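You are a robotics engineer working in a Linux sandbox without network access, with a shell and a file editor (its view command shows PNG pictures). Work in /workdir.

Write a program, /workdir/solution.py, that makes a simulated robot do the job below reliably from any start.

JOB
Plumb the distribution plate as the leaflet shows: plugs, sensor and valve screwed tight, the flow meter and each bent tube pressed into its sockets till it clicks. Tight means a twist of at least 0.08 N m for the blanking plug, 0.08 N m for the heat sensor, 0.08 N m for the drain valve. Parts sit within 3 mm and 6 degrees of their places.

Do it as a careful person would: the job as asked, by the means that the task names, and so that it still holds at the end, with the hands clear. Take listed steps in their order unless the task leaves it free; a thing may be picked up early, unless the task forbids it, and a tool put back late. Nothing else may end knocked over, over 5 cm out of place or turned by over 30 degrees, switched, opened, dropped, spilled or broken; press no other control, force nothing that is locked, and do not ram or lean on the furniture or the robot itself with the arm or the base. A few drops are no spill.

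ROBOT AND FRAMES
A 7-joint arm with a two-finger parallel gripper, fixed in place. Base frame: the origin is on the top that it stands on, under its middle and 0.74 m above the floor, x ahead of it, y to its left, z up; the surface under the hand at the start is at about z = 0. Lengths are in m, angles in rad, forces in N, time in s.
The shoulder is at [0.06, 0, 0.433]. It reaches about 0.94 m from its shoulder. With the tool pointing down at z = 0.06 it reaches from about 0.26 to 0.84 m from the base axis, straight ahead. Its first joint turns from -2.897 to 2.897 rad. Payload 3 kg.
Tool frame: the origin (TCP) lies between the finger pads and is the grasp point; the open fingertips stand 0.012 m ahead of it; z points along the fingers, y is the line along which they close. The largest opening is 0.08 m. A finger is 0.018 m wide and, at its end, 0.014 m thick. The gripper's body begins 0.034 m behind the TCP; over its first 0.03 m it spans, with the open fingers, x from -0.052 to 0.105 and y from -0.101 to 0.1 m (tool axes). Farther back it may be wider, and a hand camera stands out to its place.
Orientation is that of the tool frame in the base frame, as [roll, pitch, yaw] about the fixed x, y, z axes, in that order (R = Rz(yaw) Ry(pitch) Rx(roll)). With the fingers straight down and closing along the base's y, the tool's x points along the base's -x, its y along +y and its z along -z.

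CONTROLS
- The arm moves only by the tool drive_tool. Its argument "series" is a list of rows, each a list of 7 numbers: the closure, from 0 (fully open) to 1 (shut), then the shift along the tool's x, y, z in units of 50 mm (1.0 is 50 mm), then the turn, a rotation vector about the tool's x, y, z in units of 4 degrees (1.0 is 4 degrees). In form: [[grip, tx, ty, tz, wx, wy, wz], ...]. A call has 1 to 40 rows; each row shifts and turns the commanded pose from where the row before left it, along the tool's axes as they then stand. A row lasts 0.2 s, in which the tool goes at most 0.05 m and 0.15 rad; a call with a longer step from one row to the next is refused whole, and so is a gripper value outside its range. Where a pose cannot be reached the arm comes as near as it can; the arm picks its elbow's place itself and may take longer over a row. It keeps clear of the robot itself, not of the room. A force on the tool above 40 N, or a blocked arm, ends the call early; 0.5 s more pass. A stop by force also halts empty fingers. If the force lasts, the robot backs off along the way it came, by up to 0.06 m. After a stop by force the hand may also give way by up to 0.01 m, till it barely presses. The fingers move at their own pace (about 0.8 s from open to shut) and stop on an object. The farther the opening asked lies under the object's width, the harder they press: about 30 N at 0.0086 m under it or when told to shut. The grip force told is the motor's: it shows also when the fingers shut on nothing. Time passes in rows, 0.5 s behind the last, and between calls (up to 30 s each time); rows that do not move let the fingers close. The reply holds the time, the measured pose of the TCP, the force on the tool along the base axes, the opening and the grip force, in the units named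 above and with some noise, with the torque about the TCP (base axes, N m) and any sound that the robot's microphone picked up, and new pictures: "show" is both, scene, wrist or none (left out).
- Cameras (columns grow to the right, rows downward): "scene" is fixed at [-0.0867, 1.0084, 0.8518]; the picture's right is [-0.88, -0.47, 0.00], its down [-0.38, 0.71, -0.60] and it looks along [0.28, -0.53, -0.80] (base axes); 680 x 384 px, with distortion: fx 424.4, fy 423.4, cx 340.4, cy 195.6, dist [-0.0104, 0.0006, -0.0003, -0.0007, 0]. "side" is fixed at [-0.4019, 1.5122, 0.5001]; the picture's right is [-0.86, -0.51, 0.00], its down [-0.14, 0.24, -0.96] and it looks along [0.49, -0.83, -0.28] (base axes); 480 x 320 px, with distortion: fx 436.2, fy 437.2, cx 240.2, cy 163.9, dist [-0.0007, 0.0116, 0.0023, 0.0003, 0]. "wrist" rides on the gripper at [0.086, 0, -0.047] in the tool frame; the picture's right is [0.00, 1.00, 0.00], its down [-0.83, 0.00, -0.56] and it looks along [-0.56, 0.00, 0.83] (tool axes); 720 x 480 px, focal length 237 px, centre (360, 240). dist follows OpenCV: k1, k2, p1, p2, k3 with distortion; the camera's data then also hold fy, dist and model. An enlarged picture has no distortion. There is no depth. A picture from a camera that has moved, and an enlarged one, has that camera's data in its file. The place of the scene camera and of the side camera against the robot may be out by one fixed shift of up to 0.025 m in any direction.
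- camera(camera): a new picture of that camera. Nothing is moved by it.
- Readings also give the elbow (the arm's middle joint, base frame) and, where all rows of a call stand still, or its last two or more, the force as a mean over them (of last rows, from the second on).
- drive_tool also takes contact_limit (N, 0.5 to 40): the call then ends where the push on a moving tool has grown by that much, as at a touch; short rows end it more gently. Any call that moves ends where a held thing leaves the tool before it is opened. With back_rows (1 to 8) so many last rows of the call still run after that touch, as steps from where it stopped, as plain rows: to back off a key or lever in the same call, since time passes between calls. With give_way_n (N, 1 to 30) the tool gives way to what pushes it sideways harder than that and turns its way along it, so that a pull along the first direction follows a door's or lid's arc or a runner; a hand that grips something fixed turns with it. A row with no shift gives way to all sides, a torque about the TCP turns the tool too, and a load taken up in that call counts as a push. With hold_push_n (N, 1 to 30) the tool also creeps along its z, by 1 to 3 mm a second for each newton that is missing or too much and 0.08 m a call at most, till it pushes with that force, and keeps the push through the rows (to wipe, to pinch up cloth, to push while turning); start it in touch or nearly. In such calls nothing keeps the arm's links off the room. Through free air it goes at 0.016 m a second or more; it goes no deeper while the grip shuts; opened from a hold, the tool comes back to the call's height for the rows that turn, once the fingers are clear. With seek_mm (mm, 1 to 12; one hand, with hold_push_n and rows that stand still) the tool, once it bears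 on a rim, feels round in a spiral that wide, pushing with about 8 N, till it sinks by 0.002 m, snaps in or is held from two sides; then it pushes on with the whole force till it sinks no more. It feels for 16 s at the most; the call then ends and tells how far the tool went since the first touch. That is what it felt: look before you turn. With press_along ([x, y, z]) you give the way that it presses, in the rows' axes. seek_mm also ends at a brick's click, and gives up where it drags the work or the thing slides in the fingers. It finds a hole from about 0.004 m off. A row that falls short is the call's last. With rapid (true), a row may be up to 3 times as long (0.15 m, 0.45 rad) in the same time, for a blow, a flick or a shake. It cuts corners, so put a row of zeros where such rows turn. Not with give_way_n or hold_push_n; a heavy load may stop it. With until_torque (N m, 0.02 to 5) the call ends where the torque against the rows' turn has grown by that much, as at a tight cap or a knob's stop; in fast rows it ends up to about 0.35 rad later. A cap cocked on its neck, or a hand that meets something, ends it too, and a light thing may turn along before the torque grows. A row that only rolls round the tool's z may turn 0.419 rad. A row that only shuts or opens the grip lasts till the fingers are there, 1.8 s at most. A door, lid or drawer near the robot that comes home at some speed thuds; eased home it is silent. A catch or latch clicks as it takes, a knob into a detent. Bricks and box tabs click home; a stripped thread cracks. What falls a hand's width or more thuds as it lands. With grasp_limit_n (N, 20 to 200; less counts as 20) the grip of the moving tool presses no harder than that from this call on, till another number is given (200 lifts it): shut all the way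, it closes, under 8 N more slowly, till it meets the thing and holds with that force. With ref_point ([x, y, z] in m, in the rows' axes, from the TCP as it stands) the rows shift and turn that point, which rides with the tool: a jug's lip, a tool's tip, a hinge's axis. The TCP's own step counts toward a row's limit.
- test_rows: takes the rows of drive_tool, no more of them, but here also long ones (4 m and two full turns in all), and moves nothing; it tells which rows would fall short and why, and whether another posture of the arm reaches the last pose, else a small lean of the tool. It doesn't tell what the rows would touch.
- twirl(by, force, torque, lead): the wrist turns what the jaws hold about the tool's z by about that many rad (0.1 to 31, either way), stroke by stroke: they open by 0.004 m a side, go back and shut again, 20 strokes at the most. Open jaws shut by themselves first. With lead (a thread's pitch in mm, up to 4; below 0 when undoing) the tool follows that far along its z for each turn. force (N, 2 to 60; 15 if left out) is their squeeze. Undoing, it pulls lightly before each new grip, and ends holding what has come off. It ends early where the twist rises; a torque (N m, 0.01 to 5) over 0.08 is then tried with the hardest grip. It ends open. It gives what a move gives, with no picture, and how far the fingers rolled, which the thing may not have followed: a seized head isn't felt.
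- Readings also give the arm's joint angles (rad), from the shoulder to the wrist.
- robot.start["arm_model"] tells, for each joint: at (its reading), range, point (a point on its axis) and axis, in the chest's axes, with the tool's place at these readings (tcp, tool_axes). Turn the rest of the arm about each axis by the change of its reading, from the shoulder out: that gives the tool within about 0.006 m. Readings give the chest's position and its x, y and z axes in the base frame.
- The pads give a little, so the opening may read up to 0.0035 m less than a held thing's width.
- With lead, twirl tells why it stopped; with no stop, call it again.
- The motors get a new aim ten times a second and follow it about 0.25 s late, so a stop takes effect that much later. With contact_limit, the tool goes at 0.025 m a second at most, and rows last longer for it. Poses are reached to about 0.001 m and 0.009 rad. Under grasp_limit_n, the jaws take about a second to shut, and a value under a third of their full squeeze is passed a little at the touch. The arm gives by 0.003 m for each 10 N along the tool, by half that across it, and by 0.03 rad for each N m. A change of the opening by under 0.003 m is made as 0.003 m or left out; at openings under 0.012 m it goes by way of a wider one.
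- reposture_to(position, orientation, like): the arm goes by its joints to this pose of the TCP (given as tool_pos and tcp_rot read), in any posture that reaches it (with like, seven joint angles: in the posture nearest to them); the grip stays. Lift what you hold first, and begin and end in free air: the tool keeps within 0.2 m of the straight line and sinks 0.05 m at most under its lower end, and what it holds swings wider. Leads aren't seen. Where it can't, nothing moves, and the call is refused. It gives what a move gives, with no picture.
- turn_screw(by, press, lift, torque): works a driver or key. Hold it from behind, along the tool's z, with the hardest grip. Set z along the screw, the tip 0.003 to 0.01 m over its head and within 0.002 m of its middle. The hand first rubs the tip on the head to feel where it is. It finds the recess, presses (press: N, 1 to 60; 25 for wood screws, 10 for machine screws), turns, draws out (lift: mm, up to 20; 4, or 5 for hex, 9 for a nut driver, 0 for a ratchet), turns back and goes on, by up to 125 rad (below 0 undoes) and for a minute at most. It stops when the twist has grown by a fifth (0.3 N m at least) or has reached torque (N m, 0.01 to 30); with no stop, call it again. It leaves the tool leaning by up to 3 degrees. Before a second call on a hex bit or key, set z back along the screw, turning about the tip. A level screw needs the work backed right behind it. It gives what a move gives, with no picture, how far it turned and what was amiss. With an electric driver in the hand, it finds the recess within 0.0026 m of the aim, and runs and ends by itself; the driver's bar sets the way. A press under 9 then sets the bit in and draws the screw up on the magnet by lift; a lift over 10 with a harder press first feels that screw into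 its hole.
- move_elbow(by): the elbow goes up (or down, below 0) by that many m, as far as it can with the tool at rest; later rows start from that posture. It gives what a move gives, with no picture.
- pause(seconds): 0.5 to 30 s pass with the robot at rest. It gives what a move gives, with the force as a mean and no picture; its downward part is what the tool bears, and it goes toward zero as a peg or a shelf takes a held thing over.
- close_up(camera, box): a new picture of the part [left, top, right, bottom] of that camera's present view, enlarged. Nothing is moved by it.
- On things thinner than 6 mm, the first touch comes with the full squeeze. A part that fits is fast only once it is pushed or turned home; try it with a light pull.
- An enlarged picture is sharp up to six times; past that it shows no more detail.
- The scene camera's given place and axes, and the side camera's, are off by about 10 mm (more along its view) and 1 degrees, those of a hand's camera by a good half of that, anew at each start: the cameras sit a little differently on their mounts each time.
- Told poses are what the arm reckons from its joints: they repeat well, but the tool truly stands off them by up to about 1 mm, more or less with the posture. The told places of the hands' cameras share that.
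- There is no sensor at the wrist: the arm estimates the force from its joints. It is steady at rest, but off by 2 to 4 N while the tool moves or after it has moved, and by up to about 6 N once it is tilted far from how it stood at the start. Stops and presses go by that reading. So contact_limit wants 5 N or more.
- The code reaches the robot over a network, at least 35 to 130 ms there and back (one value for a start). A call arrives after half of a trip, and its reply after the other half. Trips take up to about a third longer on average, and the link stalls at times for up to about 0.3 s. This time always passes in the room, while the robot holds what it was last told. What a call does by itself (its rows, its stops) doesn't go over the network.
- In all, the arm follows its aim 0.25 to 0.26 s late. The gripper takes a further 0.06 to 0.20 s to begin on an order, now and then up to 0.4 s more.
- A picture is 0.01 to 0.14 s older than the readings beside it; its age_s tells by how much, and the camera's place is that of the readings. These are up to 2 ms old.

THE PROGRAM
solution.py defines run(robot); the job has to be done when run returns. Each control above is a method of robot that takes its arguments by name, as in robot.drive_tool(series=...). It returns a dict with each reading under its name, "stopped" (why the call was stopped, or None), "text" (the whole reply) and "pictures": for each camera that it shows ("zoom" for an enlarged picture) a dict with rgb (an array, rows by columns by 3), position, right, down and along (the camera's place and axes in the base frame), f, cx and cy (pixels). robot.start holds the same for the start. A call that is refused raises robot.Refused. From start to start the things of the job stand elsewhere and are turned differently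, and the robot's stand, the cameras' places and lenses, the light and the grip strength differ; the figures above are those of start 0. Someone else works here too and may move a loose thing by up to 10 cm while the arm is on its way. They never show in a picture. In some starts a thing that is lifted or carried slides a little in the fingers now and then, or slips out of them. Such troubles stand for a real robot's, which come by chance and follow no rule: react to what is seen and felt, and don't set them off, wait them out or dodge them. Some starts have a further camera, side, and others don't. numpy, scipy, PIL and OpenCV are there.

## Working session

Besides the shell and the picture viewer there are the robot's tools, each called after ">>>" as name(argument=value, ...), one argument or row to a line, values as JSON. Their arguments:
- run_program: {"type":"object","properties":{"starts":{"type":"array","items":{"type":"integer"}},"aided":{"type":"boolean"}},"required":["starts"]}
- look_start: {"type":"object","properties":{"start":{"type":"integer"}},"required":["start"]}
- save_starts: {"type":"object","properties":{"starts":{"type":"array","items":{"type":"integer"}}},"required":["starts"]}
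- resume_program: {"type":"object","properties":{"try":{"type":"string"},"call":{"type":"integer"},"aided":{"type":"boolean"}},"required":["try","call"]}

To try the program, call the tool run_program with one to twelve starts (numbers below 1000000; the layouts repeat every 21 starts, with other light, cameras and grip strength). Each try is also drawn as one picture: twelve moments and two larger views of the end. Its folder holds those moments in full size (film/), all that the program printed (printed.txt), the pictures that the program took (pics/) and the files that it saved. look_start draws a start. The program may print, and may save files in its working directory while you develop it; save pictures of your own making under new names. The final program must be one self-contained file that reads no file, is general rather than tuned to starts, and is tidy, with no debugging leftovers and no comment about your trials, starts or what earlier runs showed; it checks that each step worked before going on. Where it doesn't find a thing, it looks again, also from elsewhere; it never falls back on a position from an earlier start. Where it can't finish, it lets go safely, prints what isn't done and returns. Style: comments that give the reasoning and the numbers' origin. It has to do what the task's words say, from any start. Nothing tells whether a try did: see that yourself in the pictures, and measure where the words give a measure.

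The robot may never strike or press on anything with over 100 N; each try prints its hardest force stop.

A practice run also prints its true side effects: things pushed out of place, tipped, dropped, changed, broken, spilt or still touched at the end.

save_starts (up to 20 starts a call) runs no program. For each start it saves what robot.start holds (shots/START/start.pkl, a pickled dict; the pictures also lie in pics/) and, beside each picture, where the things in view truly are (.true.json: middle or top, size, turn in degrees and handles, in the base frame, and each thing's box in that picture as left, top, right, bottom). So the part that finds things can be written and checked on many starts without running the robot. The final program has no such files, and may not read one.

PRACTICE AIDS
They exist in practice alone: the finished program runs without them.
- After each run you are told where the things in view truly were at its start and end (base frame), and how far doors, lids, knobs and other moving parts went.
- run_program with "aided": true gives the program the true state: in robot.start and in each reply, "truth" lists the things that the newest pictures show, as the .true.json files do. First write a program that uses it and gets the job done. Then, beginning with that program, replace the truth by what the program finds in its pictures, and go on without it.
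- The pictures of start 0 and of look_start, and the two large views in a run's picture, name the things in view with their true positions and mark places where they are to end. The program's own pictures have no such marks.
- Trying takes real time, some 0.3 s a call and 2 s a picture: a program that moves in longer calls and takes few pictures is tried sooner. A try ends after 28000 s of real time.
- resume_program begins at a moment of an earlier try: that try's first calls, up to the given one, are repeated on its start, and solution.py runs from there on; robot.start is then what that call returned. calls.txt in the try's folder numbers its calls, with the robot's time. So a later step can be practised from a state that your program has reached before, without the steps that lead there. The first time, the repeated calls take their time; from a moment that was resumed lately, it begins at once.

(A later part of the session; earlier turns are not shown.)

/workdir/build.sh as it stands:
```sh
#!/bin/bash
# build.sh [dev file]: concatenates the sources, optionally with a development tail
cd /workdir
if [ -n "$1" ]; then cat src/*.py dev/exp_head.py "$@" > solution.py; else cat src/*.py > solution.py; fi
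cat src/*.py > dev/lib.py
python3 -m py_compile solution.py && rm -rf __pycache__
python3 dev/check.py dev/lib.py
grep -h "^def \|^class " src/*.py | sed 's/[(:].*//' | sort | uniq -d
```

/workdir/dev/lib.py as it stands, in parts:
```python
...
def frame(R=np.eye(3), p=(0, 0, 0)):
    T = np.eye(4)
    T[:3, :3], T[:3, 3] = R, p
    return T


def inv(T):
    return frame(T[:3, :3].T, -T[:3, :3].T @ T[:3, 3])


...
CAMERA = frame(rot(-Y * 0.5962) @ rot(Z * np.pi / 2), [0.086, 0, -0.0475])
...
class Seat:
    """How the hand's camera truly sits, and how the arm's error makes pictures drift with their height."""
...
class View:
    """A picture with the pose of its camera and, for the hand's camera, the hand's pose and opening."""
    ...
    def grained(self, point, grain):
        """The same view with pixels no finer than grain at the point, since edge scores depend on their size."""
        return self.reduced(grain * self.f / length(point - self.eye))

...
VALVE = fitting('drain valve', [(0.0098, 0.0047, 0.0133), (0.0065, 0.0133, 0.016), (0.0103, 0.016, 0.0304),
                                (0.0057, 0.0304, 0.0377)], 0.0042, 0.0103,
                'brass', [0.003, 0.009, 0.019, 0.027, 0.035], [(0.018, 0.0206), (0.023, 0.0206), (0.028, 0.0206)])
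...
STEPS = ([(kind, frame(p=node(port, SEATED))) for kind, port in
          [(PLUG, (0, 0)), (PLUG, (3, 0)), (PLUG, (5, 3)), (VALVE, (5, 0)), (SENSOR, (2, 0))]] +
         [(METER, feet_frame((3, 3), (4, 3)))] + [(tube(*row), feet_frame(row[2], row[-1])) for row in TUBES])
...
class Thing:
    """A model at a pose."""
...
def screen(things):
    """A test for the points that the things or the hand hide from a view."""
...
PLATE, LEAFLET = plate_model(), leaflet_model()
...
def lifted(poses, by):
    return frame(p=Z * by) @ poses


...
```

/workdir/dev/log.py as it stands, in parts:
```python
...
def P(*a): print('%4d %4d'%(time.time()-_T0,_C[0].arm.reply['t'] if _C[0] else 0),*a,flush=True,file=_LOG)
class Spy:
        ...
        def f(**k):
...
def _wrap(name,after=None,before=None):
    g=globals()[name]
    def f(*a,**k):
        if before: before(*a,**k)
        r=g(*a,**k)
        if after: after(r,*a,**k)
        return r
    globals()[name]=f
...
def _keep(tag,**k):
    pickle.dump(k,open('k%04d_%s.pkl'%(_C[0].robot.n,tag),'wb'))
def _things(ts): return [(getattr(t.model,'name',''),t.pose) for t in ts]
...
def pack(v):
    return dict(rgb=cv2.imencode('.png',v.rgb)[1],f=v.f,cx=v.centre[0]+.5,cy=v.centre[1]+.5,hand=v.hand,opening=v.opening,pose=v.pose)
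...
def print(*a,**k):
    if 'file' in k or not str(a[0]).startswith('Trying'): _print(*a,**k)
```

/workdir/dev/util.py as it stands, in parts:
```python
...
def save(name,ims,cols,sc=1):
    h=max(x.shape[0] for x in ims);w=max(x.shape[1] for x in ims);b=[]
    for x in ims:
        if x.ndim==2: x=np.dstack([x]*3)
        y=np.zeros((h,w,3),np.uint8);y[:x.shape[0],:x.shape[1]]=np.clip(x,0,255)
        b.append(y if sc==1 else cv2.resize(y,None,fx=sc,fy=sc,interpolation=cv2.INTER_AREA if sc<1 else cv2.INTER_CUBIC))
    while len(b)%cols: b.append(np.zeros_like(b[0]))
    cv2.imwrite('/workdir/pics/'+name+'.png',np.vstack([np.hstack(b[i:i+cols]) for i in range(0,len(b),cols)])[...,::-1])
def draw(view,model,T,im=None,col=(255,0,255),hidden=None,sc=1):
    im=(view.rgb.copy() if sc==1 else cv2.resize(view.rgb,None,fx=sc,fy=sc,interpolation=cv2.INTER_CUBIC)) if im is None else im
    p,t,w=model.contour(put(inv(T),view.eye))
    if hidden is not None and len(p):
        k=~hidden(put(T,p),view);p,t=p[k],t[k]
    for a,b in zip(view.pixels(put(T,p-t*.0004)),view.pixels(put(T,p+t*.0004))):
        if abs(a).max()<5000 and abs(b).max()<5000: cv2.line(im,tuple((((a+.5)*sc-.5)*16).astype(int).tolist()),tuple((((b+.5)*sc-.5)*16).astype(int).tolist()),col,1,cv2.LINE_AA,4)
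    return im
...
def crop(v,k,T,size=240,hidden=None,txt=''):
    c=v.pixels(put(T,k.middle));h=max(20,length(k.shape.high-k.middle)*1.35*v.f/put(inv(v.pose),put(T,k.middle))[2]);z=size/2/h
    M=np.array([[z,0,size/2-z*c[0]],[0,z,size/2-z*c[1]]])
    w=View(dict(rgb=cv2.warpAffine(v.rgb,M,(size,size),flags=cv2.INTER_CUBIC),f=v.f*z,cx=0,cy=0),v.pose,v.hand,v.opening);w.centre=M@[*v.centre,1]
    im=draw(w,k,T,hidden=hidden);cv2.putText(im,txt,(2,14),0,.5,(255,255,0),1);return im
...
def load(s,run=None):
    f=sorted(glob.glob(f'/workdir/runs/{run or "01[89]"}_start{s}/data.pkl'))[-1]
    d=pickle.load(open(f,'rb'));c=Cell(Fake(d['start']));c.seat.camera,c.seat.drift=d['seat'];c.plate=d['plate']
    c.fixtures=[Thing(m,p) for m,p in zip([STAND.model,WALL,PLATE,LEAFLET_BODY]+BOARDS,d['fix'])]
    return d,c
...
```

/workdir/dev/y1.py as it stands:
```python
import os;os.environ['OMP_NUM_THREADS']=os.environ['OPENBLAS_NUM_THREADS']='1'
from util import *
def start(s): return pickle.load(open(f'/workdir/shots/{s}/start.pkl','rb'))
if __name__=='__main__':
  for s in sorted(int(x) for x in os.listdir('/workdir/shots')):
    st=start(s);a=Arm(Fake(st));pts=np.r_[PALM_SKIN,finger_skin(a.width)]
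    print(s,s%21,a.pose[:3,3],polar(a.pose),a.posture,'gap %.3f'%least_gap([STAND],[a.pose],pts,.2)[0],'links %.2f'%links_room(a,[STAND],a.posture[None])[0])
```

View /workdir/pics/v77.png

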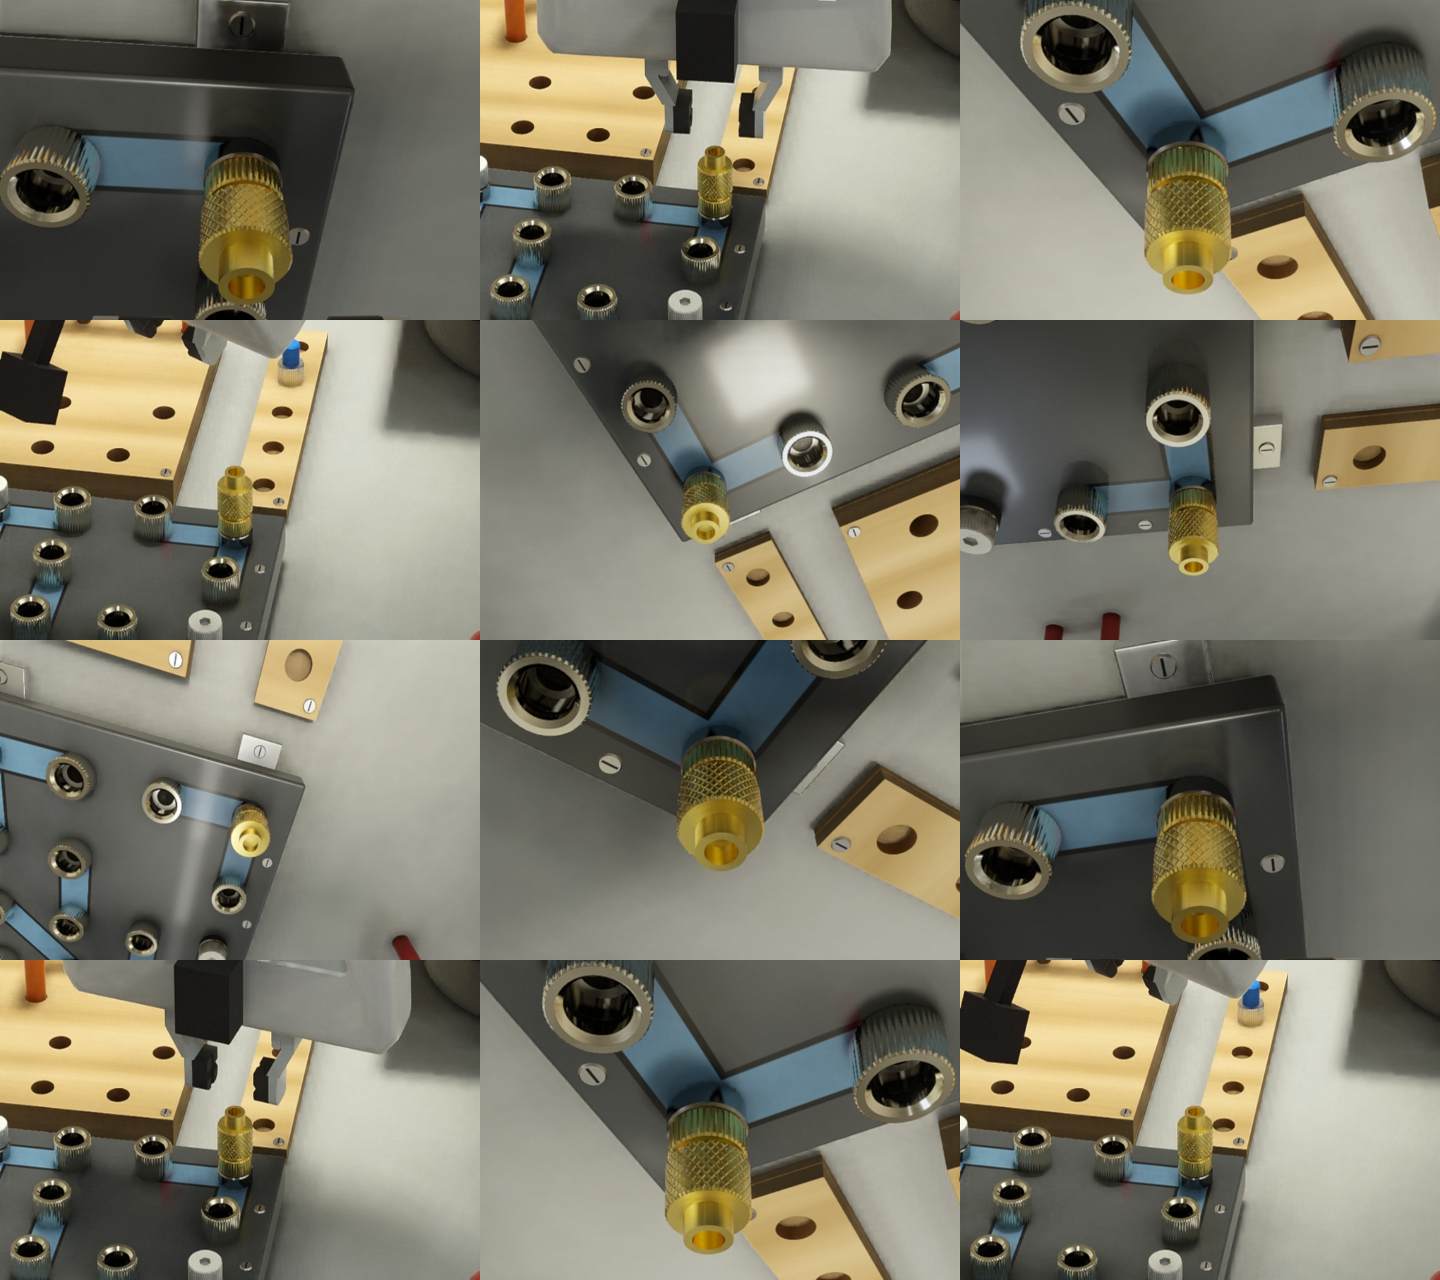

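```bash
cd /workdir; cat > /tmp/o.py <<'E'
USE_CACHE=False;ONLY={3};LIMIT=420
_fo2=fit_outline;_N=[0]
def fit_outline(*a,**k):
    r=_fo2(*a,**k)
    if sys._getframe(1).f_code.co_name in('heights_over_seat','<listcomp>') and 'heights_over_seat' in [f.name for f in traceback.extract_stack()] and a[0] is not PLATE:
        P('   fit',(r[1]/(r[2]+1e-9)).round(3),r[2].round(),'score %.3f'%(r[1].sum()/(r[2].sum()+3)),'z',r[0][2,3]*1e3,(r[0][:3,3]-a[1][:3,3])*1e3)
    return r
def _a(r,c,p,pl):
    _keep('seat',views=[pack(v) for v in c._seen[0]],goal=c._seen[1],kind=p.model.name,fitted=_things(c.fitted));_N[0]+=1
_wrap('heights_over_seat',_a)
_w3=work_on
def work_on(c,k,p): return _N[0]>=4 or _w3(c,k,p)
E
./build.sh dev/log.py /tmp/o.py; grep -h "SEAT" runs/0[34]*/log.txt | grep -c inf;  grep -h "SEAT" runs/0[34]*/log.txt | wc -l; grep  "SEAT" runs/0[34]*/log.txt | grep inf | head -20; grep  "SEAT valve" runs/0[34]*/log.txt | head -50; sed -n 1,140p src/30_view.py
```

```text
0
288
runs/030_start44/log.txt:1071 1056 SEAT valve 0.1 err [-0.1  0.4 -0.7] tilt 0.0/0 call 399
runs/030_start46/log.txt:1057 1072 SEAT valve 0.2 err [-0.9  0.  -0.4] tilt 0.0/0 call 417
runs/030_start47/log.txt: 926  960 SEAT valve 0.2 err [-0.6  0.6 -0.7] tilt 0.0/0 call 351
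runs/030_start48/log.txt: 942 1006 SEAT valve -0.3 err [-0.4 -0.2 -0.6] tilt 0.0/0 call 386
runs/030_start50/log.txt: 988 1024 SEAT valve 0.5 err [ 0.2  0.9 -0.7] tilt 0.0/0 call 388
runs/030_start52/log.txt: 999  982 SEAT valve -0.1 err [ 0.2 -0.1 -0.8] tilt 0.0/0 call 372
runs/030_start53/log.txt:1000  988 SEAT valve 0.0 err [-0.7  0.7 -0.8] tilt 0.0/0 call 365
runs/030_start54/log.txt: 905  967 SEAT valve -0.4 err [ 0.2  0.4 -0.9] tilt 0.0/0 call 322
runs/030_start57/log.txt:1912 1509 SEAT valve 0.3 err [ 0.4 -0.1 -0.8] tilt 0.0/0 call 533
runs/034_start46/log.txt:1148 1159 SEAT valve [0.2 0.4] err [-0.9  0.  -0.4] tilt 0.0/0 call 517
runs/034_start52/log.txt: 855  897 SEAT valve [0.2 0.3] err [ 0.2 -0.1 -0.8] tilt 0.0/0 call 325
runs/034_start53/log.txt: 913  996 SEAT valve [0.  0.2] err [-0.7  0.7 -0.8] tilt 0.0/0 call 376
runs/034_start54/log.txt: 900  937 SEAT valve [-0.2 -0. ] err [ 0.2  0.4 -0.9] tilt 0.0/0 call 338

# ------------------------------------------------------------------------------------------------
# Pictures, and the plate as a calibration target
# ------------------------------------------------------------------------------------------------

# The hand's camera in the tool frame, as the robot's description gives it.
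CAMERA = frame(rot(-Y * 0.5962) @ rot(Z * np.pi / 2), [0.086, 0, -0.0475])
FOCAL, CENTRE, PICTURE = 236.6, np.array([360, 240]), np.array([720, 480])
TONE = np.float32([1.5, 0.004, 0.01])


class Seat:
    """How the hand's camera truly sits, and how the arm's error makes pictures drift with their height."""

    def __init__(self, error=np.zeros(8)):
        self.camera, self.drift = CAMERA @ nudge(error), np.r_[error[6:8], 0]

    def place(self, hand):
        pose = hand @ self.camera
        return shifted(pose, self.drift * (pose[2, 3] - 0.12))      # the camera works about 0.12 m up


class View:
    """A picture with the pose of its camera and, for the hand's camera, the hand's pose and opening."""

    def __init__(self, picture, pose, hand=None, opening=OPEN):
        self.rgb, self.f = picture['rgb'], picture['f']
        self.size = np.array(self.rgb.shape[1::-1])
        self.centre = np.array([picture['cx'], picture['cy']]) - 0.5
        self.pose, self.hand, self.opening = pose, hand, opening

    @property
    def eye(self):
        return self.pose[:3, 3]

    # What is derived from the picture is kept in bytes, since dozens of views are held at a time.

    @cached_property
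    def smooth(self):
        return cv2.GaussianBlur(self.rgb, (0, 0), 1.0)

    @cached_property
    def faint(self):
        """The edge energy that barely counts. Blank table fills much of any picture, so its lower quartile is grain."""
        return np.float32(12 * np.percentile(gradients(self.smooth)[1][::4, ::4], 25) + 4)

    @cached_property
    def edges(self):
        """The edge field about a level of 128, and that level as a third channel, which is 0 outside the picture."""
        field = cv2.merge([edge_field(self.smooth, self.faint), np.zeros(self.size[::-1], np.float32)])
        return cv2.convertScaleAbs(field, alpha=127, beta=128)

    @cached_property
    def soft_edges(self):
        """The edges blurred by 1.2 mm on the table."""
        return cv2.GaussianBlur(self.edges, (0, 0), 0.0012 * self.f / self.eye[2])

    @cached_property
    def tones(self):
        """Hue in degrees, saturation and value, in steps of TONE, after the table is made a grey of value 1."""
        few = self.smooth[::6, ::6].reshape(-1, 3).astype(np.float32)
        pale = few[np.ptp(few, axis=1) <= np.maximum(0.22 * few.max(1), np.percentile(np.ptp(few, axis=1), 10))]
        grey = np.median(pale[pale.sum(1) >= np.median(pale.sum(1))], 0)
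        return cv2.convertScaleAbs(cv2.cvtColor(self.smooth / (grey + np.float32(1)), cv2.COLOR_RGB2HSV) / TONE)

    def reduced(self, by):
        """The same view with fewer pixels."""
        size = 12 * max(1, round(self.size[0] / max(by, 1) / 12)) * self.size // self.size[0]
        by = self.size[0] / size[0]
        cx, cy = (self.centre + 0.5) / by
        picture = {'rgb': cv2.resize(self.rgb, size.tolist(), interpolation=cv2.INTER_AREA), 'f': self.f / by}
        return View({**picture, 'cx': cx, 'cy': cy}, self.pose, self.hand, self.opening)

    def grained(self, point, grain):
        """The same view with pixels no finer than grain at the point, since edge scores depend on their size."""
        return self.reduced(grain * self.f / length(point - self.eye))

    def pixels(self, points):
        q = (points - self.eye) @ self.pose[:3, :3]
        return q[..., :2] / np.maximum(q[..., 2:], 1e-3) * self.f + self.centre

    def box_round(self, points, margin):
        """The part of the picture, of the same shape, that holds the points; pictures are sharp up to six times."""
        uv = np.clip(self.pixels(np.asarray(points)), 0, self.size)
        half = self.size / 2 * np.clip(((np.ptp(uv, axis=0) + 2 * margin) / self.size).max(), 1 / 6, 1)
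        middle = np.clip((uv.min(0) + uv.max(0)) / 2, half, self.size - half)
        return np.round(np.r_[middle - half, middle + half]).astype(int).tolist()

    def shows(self, uv, margin=0):
        return ((uv >= margin) & (uv <= self.size - 1 - margin)).all(-1)

    def overhead(self, image, T, xs, ys, z=0.0):
        """The image as it falls on the plane z of frame T, sampled at the evenly spaced xs, ys."""
        grid = np.array([[xs[1] - xs[0], 0, xs[0]], [0, ys[1] - ys[0], ys[0]], [0, 0, z], [0, 0, 1]])
        lens = np.array([[self.f, 0, self.centre[0]], [0, self.f, self.centre[1]], [0, 0, 1]])
        return cv2.warpPerspective(image, lens @ (inv(self.pose) @ T @ grid)[:3], (len(xs), len(ys)),
                                   flags=cv2.INTER_LINEAR | cv2.WARP_INVERSE_MAP)


def sample(image, uv, how=cv2.INTER_LINEAR):
    """Samples at an (n, m, 2) array of pixels; 0 outside the image."""
    return cv2.remap(image, uv.astype(np.float32), None, how)


def sample_edges(edges, uv):
    """The edge field at the pixels, and 1 for those within the picture."""
    values = sample(edges, uv) * np.float32(1 / 128)
    return values[..., :2] - values[..., 2:], values[..., 2]


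def gradients(image):
    """The colour gradient as a vector at twice its angle, and its energy."""
    gx, gy = cv2.Scharr(image, cv2.CV_32F, 1, 0, scale=1 / 32), cv2.Scharr(image, cv2.CV_32F, 0, 1, scale=1 / 32)
    xx, yy, xy = (cv2.transform(product, np.ones((1, 3))) for product in (gx * gx, gy * gy, gx * gy))
    return cv2.merge([xx - yy, 2 * xy]), xx + yy


def edge_field(image, faint):
    """Edges as vectors at twice their angle: as long as 1 for any clear edge, and 0 on average in clutter."""
    vectors, energy = gradients(image)
    return vectors / (energy + faint)[..., None]


def channel_stencil(res, yaw):
    """The blue channels of a plate turned by yaw, drawn at res m a pixel."""
    fine, R = res / 4, rot(Z * yaw)
    half = np.ceil(abs(R[:2, :2]) @ [0.15, 0.1] / res).astype(int)
    image = np.zeros(8 * half[::-1] + 4, np.uint8)
    at = {n: tuple(np.round((R @ node(n))[:2] / fine + 4 * half + 1.5).astype(int).tolist()) for n in NODES}
    for a, b in CHANNELS:
        cv2.line(image, at[a], at[b], 255, int(2 * CHANNEL_HALF_WIDTH / fine))
    for n in NODES:
        cv2.circle(image, at[n], int(SOCKET_RADIUS / fine), 0, -1)
    return cv2.resize(image, None, fx=0.25, fy=0.25, interpolation=cv2.INTER_AREA).astype(np.float32), half


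def match_plate(view, around, reach, yaws, res):
    """Correlates the picture with the channels' pattern near a pose. Gives the score and the pose."""
    rgb = view.rgb.astype(np.float32)
    blue = (rgb[..., 2] - rgb[..., 0]) / (rgb.sum(-1) + 60)
```

>>> run_program(
  starts=[77],
  aided=true,
)

```text
start 77: the program ran to its end; ended at 245 s after 221 calls; force stops 0; side effects: none; picture: runs/051_start77/film.png
truly, at the start (base frame, m): blanking plug middle [0.41, -0.111, 0.008], turned 150.0 degrees; blanking plug middle [0.039, -0.432, 0.008], turned 3.0 degrees; blanking plug middle [0.261, -0.135, 0.008], turned 31.0 degrees; heat sensor middle [0.13, -0.19, 0.02], turned 0.0 degrees; drain valve middle [0.126, -0.508, 0.019], turned 21.0 degrees; flow meter middle [0.133, -0.461, 0.014], turned -47.0 degrees; red bent tube middle [0.431, -0.038, 0.025], turned -166.0 degrees; white bent tube middle [0.482, -0.414, 0.026], turned -19.0 degrees; blue bent tube middle [0.594, -0.402, 0.025], turned -47.0 degrees; gold bent tube middle [0.709, -0.272, 0.041], turned -117.0 degrees; green bent tube middle [0.757, -0.281, 0.04], turned -108.0 degrees; orange bent tube middle [0.124, -0.316, 0.051], turned -180.0 degrees; silver bent tube middle [0.804, -0.281, 0.052], turned -56.0 degrees
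truly, at the end (base frame, m): blanking plug middle [0.41, -0.111, 0.008], turned 150.0 degrees; blanking plug middle [0.039, -0.432, 0.008], turned 3.0 degrees; blanking plug middle [0.261, -0.135, 0.008], turned 31.0 degrees; heat sensor middle [0.13, -0.19, 0.02], turned 0.0 degrees; drain valve middle [0.596, -0.044, 0.019], turned 109.0 degrees; flow meter middle [0.133, -0.461, 0.014], turned -47.0 degrees; red bent tube middle [0.431, -0.038, 0.025], turned -166.0 degrees; white bent tube middle [0.482, -0.414, 0.026], turned -19.0 degrees; blue bent tube middle [0.594, -0.402, 0.025], turned -47.0 degrees; gold bent tube middle [0.709, -0.272, 0.041], turned -117.0 degrees; green bent tube middle [0.757, -0.281, 0.04], turned -108.0 degrees; orange bent tube middle [0.124, -0.316, 0.051], turned -180.0 degrees; silver bent tube middle [0.804, -0.281, 0.052], turned -56.0 degrees; block barb middle [0.955, -0.195, 0.02], turned 0.0 degrees; mounting spring middle [0.952, -0.24, 0.013], turned -180.0 degrees; thumb nut middle [0.952, -0.28, 0.012], turned 0.0 degrees
Not done: blanking plug, blanking plug, blanking plug, drain valve, heat sensor, flow meter, blue tube, white tube, red tube, green tube, gold tube, silver tube, orange tube.
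```

```bash
cd /workdir; cat runs/051_start77/log.txt
```

```text
  53   35 scene (array([-38.91,  19.52,  53.55]), array([-1.  , -2.46,  1.54]))
 112   35 stock ['green', 'red', 'orange', 'blue', 'gold', 'meter', 'white', 'silver', 'sensor', 'valve', 'plug', 'plug', 'plug'] doubt []
 144   73 inspect valve 0.76 [ 126.05 -508.48   18.85] lean 0 err [ 0.  -0.5 -0.2] tilt 0.1/0
 145   73 plan valve 0.25 t0/0 hold [ 0.  0. 23.] True
 158   87 took call 55 w 19.7 short [0.4  0.   0.36]
 175   95 EXC call 63 attempt to get argmin of an empty sequence | advance lower_in aim _a argmin _wrapfunc _wrapit
 411  222 EXC call 203 attempt to get argmin of an empty sequence | _a argmin _wrapfunc _wrapit
 439  235    STOP 218 drive_tool stopped in row 11: touch [597.2 -44.9  26.3] [-0.3, -0.8, 2.1]
 441  238    STOP 219 drive_tool stopped in row 2: touch [597.4 -44.9  26.3] [-1.1, -0.7, 1.7]
```

```bash
cd /workdir; ls runs/051_start77/*.pkl; cat runs/050_start77/pics/1037_zoom.json; grep -n "def snap_from_afar" -B32 -A14 src/60_sight.py; grep -n "def calibrate_fixed" -A40 src/*.py; cat dev/util.py | head -40
```

```text
runs/051_start77/k0039_cell.pkl
{"position": [0.4638, -0.2663, 0.1767], "right": [-0.4642, -0.8857, 0.0002], "down": [-0.4165, 0.2186, 0.8824], "along": [-0.7817, 0.4095, -0.4703], "f": 1208.1, "cx": 324.3, "cy": 566.8, "age_s": 0.041}20-    x, y = target[:2] - SHOULDER
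21-    facing = rot(Z * (np.arctan2(y, x) + spin))
22-    R = facing @ rot(-Y * (slant - ahead)) @ hand_down(0)
23-    return frame(R, target - facing @ [np.sin(slant), 0, -np.cos(slant)] * away - R @ CAMERA[:3, 3])
24-
25-
26-class Cell:
27-    """The robot with what it knows of its table."""
28-
29-    def __init__(self, robot):
30-        self.robot, self.arm = robot, Arm(robot)
31-        self.seat, self.plate = Seat(), None
32-        self.scene, self.scene_known = None, False      # the fixed camera's view, and whether its pose is calibrated
33-        self.fixtures, self.loose, self.fitted = [], [], []
34-        self.waiting = []           # parts that cannot be moved out of the way just now
35-        self.failed = []            # poses of the hand that did not work, so that a new try differs
36-        self.lost = []              # parts that have to be sought anew, with the poses that they had last
37-        self.load, self.searches, self.patience = None, 0, 0
38-        self.caution, self.play = 1, PLAY       # the share of its usual gaps that the hand keeps, and its fingers' play
39-
40-    def things(self, *but):
41-        return [thing for thing in self.fixtures + self.fitted + self.loose if thing not in but]
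42-
43-    def snap(self, points, margin=8):
44-        """An enlarged picture from the hand's camera that holds the points."""
45-        blank = {'rgb': np.zeros((*PICTURE[::-1], 0)), 'f': FOCAL, 'cx': CENTRE[0], 'cy': CENTRE[1]}
46-        return self.snap_box(View(blank, self.seat.place(self.arm.pose)).box_round(points, margin))
47-
48-    def snap_box(self, corners):
49-        picture = self.robot.close_up(camera='wrist', box=corners)['pictures']['zoom']
50-        return View(picture, self.seat.place(self.arm.pose), self.arm.pose, self.arm.width)
51-
52:    def snap_from_afar(self, points, margin=8):
53-        """An enlarged picture from the fixed camera that holds the points."""
54-        picture = self.robot.close_up(camera='scene', box=self.scene.box_round(points, margin))['pictures']['zoom']
55-        return View(picture, self.scene.pose, self.arm.pose, self.arm.width)
56-
57-    def vantages(self, target, away):
58-        """Clear poses within reach that show the target, with their spins and slants.
59-
60-        Close to the robot's foot only far and slanting views are to be had, so these fill up a short list.
61-        """
62-        rows = np.array([(spin, slant * DEG, ahead * DEG) for spin in np.arange(SPIN_LOW + 0.25, SPIN_HIGH - 0.2, 0.3)
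63-                         for slant, ahead in ((8, 12), (20, 20), (32, 32), (40, 22), (50, 22), (45, 10))])
64-        points, found = np.r_[PALM_SKIN, finger_skin(self.arm.width)], []
65-        for more in 1, 1.3, 1.6:
66-            hands = np.array([viewpoint(target, away * more, *row) for row in rows])
src/30_view.py:269:def calibrate_fixed(views, plate):
src/30_view.py-270-    """The fixed camera's true pose, from the picture that shows most of the plate; None if none shows enough."""
src/30_view.py-271-    most, pose = 100, None
src/30_view.py-272-    for view in views:
src/30_view.py-273-        _, guess = match_plate(view, plate, 0.08, np.arange(-4, 5) * DEG, 0.002)
src/30_view.py-274-        seen, marks = track_plate(view, guess, (5, 3, 2), np.array([0.02] * 3 + [0.03] * 3))
src/30_view.py-275-        if marks is not None and len(marks[0]) > most:
src/30_view.py-276-            most, pose = len(marks[0]), plate @ inv(seen) @ view.pose
src/30_view.py-277-    return pose
from lib import *
import pickle,time,glob,json,sys
np.set_printoptions(suppress=True,linewidth=200,precision=2)
def unpack(p,seat=Seat()):
    return View({**p,'rgb':cv2.imdecode(p['rgb'],1)},seat.place(p['hand']),p['hand'],p.get('opening',0.08))
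def save(name,ims,cols,sc=1):
    h=max(x.shape[0] for x in ims);w=max(x.shape[1] for x in ims);b=[]
    for x in ims:
        if x.ndim==2: x=np.dstack([x]*3)
        y=np.zeros((h,w,3),np.uint8);y[:x.shape[0],:x.shape[1]]=np.clip(x,0,255)
        b.append(y if sc==1 else cv2.resize(y,None,fx=sc,fy=sc,interpolation=cv2.INTER_AREA if sc<1 else cv2.INTER_CUBIC))
    while len(b)%cols: b.append(np.zeros_like(b[0]))
    cv2.imwrite('/workdir/pics/'+name+'.png',np.vstack([np.hstack(b[i:i+cols]) for i in range(0,len(b),cols)])[...,::-1])
def draw(view,model,T,im=None,col=(255,0,255),hidden=None,sc=1):
    im=(view.rgb.copy() if sc==1 else cv2.resize(view.rgb,None,fx=sc,fy=sc,interpolation=cv2.INTER_CUBIC)) if im is None else im
    p,t,w=model.contour(put(inv(T),view.eye))
    if hidden is not None and len(p):
        k=~hidden(put(T,p),view);p,t=p[k],t[k]
    for a,b in zip(view.pixels(put(T,p-t*.0004)),view.pixels(put(T,p+t*.0004))):
        if abs(a).max()<5000 and abs(b).max()<5000: cv2.line(im,tuple((((a+.5)*sc-.5)*16).astype(int).tolist()),tuple((((b+.5)*sc-.5)*16).astype(int).tolist()),col,1,cv2.LINE_AA,4)
    return im
def nohide(p,v): return np.zeros(len(p),bool)
def kind_of(t):
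    return [k for k in KINDS if k.name==t['name'].replace('bent ','')][0]
def true_pose(t):
    k=kind_of(t);H=[T for kk,T in STEPS if kk is k][0]
    R=rot(Z*t['yaw']*DEG)@H[:3,:3]
    return frame(R,[*t['centre'][:2],t['foot_top_z'][0]])
def crop(v,k,T,size=240,hidden=None,txt=''):
    c=v.pixels(put(T,k.middle));h=max(20,length(k.shape.high-k.middle)*1.35*v.f/put(inv(v.pose),put(T,k.middle))[2]);z=size/2/h
    M=np.array([[z,0,size/2-z*c[0]],[0,z,size/2-z*c[1]]])
    w=View(dict(rgb=cv2.warpAffine(v.rgb,M,(size,size),flags=cv2.INTER_CUBIC),f=v.f*z,cx=0,cy=0),v.pose,v.hand,v.opening);w.centre=M@[*v.centre,1]
    im=draw(w,k,T,hidden=hidden);cv2.putText(im,txt,(2,14),0,.5,(255,255,0),1);return im
def bestviews(V,k,T):
    p=put(T,k.middle)
    return sorted([v for v in V if v.shows(v.pixels(p),15)],key=lambda v:length(v.eye-p))
class Fake:
    class Refused(Exception): pass
    def __init__(s,start): s.start=start
def load(s,run=None):
```

```bash
cd /workdir/dev; cat > z1.py <<'E'
from y1 import *
d=pickle.load(open('../runs/051_start77/k0039_cell.pkl','rb'));seat=Seat();seat.camera,seat.drift=d['seat'];plate=d['plate']
def pic(n):
    f=f'../runs/050_start77/pics/{n}_zoom';j=json.load(open(f+'.json'));j['rgb']=cv2.imread(f+'.png')[...,::-1].copy();return j
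def wv(n):
    j=pic(n);C=frame(Rotation.from_matrix(np.array([j['right'],j['down'],j['along']]).T).as_matrix(),j['position']);hand=C@inv(CAMERA)
    return View(j,seat.place(hand),hand,.04)
ims=[]
place=plate@STEPS[3][1];part=Thing(VALVE,place)
for a,b in (971,972),(976,977),(1032,1033),(1037,1038):
    v=wv(a);sigma = np.array([0.001, 0.001, 0.0006, 0.004, 0.004, 0.004])
    pl,found,seen=fit_outline(PLATE,plate,[v],screen([part]),sigma,.0015,pivot=inv(plate)@place);err=pl@inv(plate);goal=err@place
    s=View(pic(b),err@d['scene']['pose'],v.hand,.04);print(a,'plate',found/seen,(goal-place)[:3,3]*1e3)
    views=[x.grained(goal[:3,3],.00025) for x in (s,v)];sigma = np.array([0.0002, 0.0002, 0.003, 0.01, 0.02, 0.002])
    for vs,wob in (views,.0002),(views[1:],.0002),(views,.001):
      for rise in 0,.003:
        T,f,n=fit_outline(VALVE,lifted(goal,rise),vs,screen([]),sigma,.0015,wob)
        print('   ',len(vs),wob,rise,f/n,n,'%.3f'%(f.sum()/(n.sum()+3)),(inv(goal)@T)[:3,3]*1e3)
    ims+=[crop(views[0],VALVE,goal,330),draw(views[0],PLATE,pl,hidden=screen([part])),crop(views[1],VALVE,goal,330)]
save('z1',[cv2.resize(i,(500,330)) if i.shape[1]>330 else i for i in ims],3)
E
python3 z1.py
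```

```text
971 plate [0.49] [-1.15  0.31 -0.29]
    2 0.0002 0 [-0.12  0.43] [22.6  23.05] 0.150 [ 0.02 -0.06 -0.34]
    2 0.0002 0.003 [-0.12  0.43] [22.59 23.05] 0.149 [ 0.03 -0.06 -0.17]
    1 0.0002 0 [0.43] [23.05] 0.383 [ 0.03 -0.06 -0.22]
    1 0.0002 0.003 [0.43] [23.06] 0.379 [ 0.04 -0.06 -0.01]
    2 0.001 0 [-0.11  0.43] [22.6  23.05] 0.152 [ 0.02 -0.07 -0.32]
    2 0.001 0.003 [-0.11  0.43] [22.59 23.06] 0.153 [ 0.03 -0.07 -0.14]
976 plate [0.49] [-1.66  0.34  0.62]
    2 0.0002 0 [-0.09  0.57] [22.54 22.62] 0.223 [0.02 0.04 0.03]
    2 0.0002 0.003 [-0.09  0.56] [22.56 22.63] 0.220 [0.01 0.04 0.19]
    1 0.0002 0 [0.57] [22.62] 0.501 [0.02 0.05 0.07]
    1 0.0002 0.003 [0.56] [22.63] 0.497 [0.01 0.05 0.21]
    2 0.001 0 [-0.09  0.57] [22.54 22.62] 0.225 [0.02 0.03 0.02]
    2 0.001 0.003 [-0.09  0.56] [22.56 22.63] 0.223 [0.01 0.04 0.19]
1032 plate [0.49] [-0.94  0.27 -0.24]
    2 0.0002 0 [-0.08  0.44] [22.6 23. ] 0.170 [ 0.01 -0.04 -0.27]
    2 0.0002 0.003 [-0.09  0.44] [22.59 23.01] 0.167 [ 0.02 -0.05 -0.13]
    1 0.0002 0 [0.44] [23.] 0.390 [ 0.01 -0.04 -0.26]
    1 0.0002 0.003 [0.44] [23.01] 0.385 [ 0.02 -0.04 -0.06]
    2 0.001 0 [-0.08  0.44] [22.6 23. ] 0.172 [ 0.01 -0.05 -0.27]
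    2 0.001 0.003 [-0.08  0.44] [22.59 23.01] 0.171 [ 0.02 -0.05 -0.11]
1037 plate [0.49] [-1.58 -0.06  0.52]
    2 0.0002 0 [-0.09  0.56] [22.54 22.78] 0.223 [ 0.02  0.04 -0.04]
    2 0.0002 0.003 [-0.09  0.56] [22.55 22.78] 0.220 [0.01 0.05 0.1 ]
    1 0.0002 0 [0.56] [22.78] 0.498 [0.02 0.05 0.04]
    1 0.0002 0.003 [0.56] [22.78] 0.493 [0.01 0.06 0.19]
    2 0.001 0 [-0.09  0.56] [22.54 22.78] 0.224 [ 0.03  0.04 -0.02]
    2 0.001 0.003 [-0.09  0.56] [22.55 22.78] 0.222 [0.02 0.05 0.12]
```

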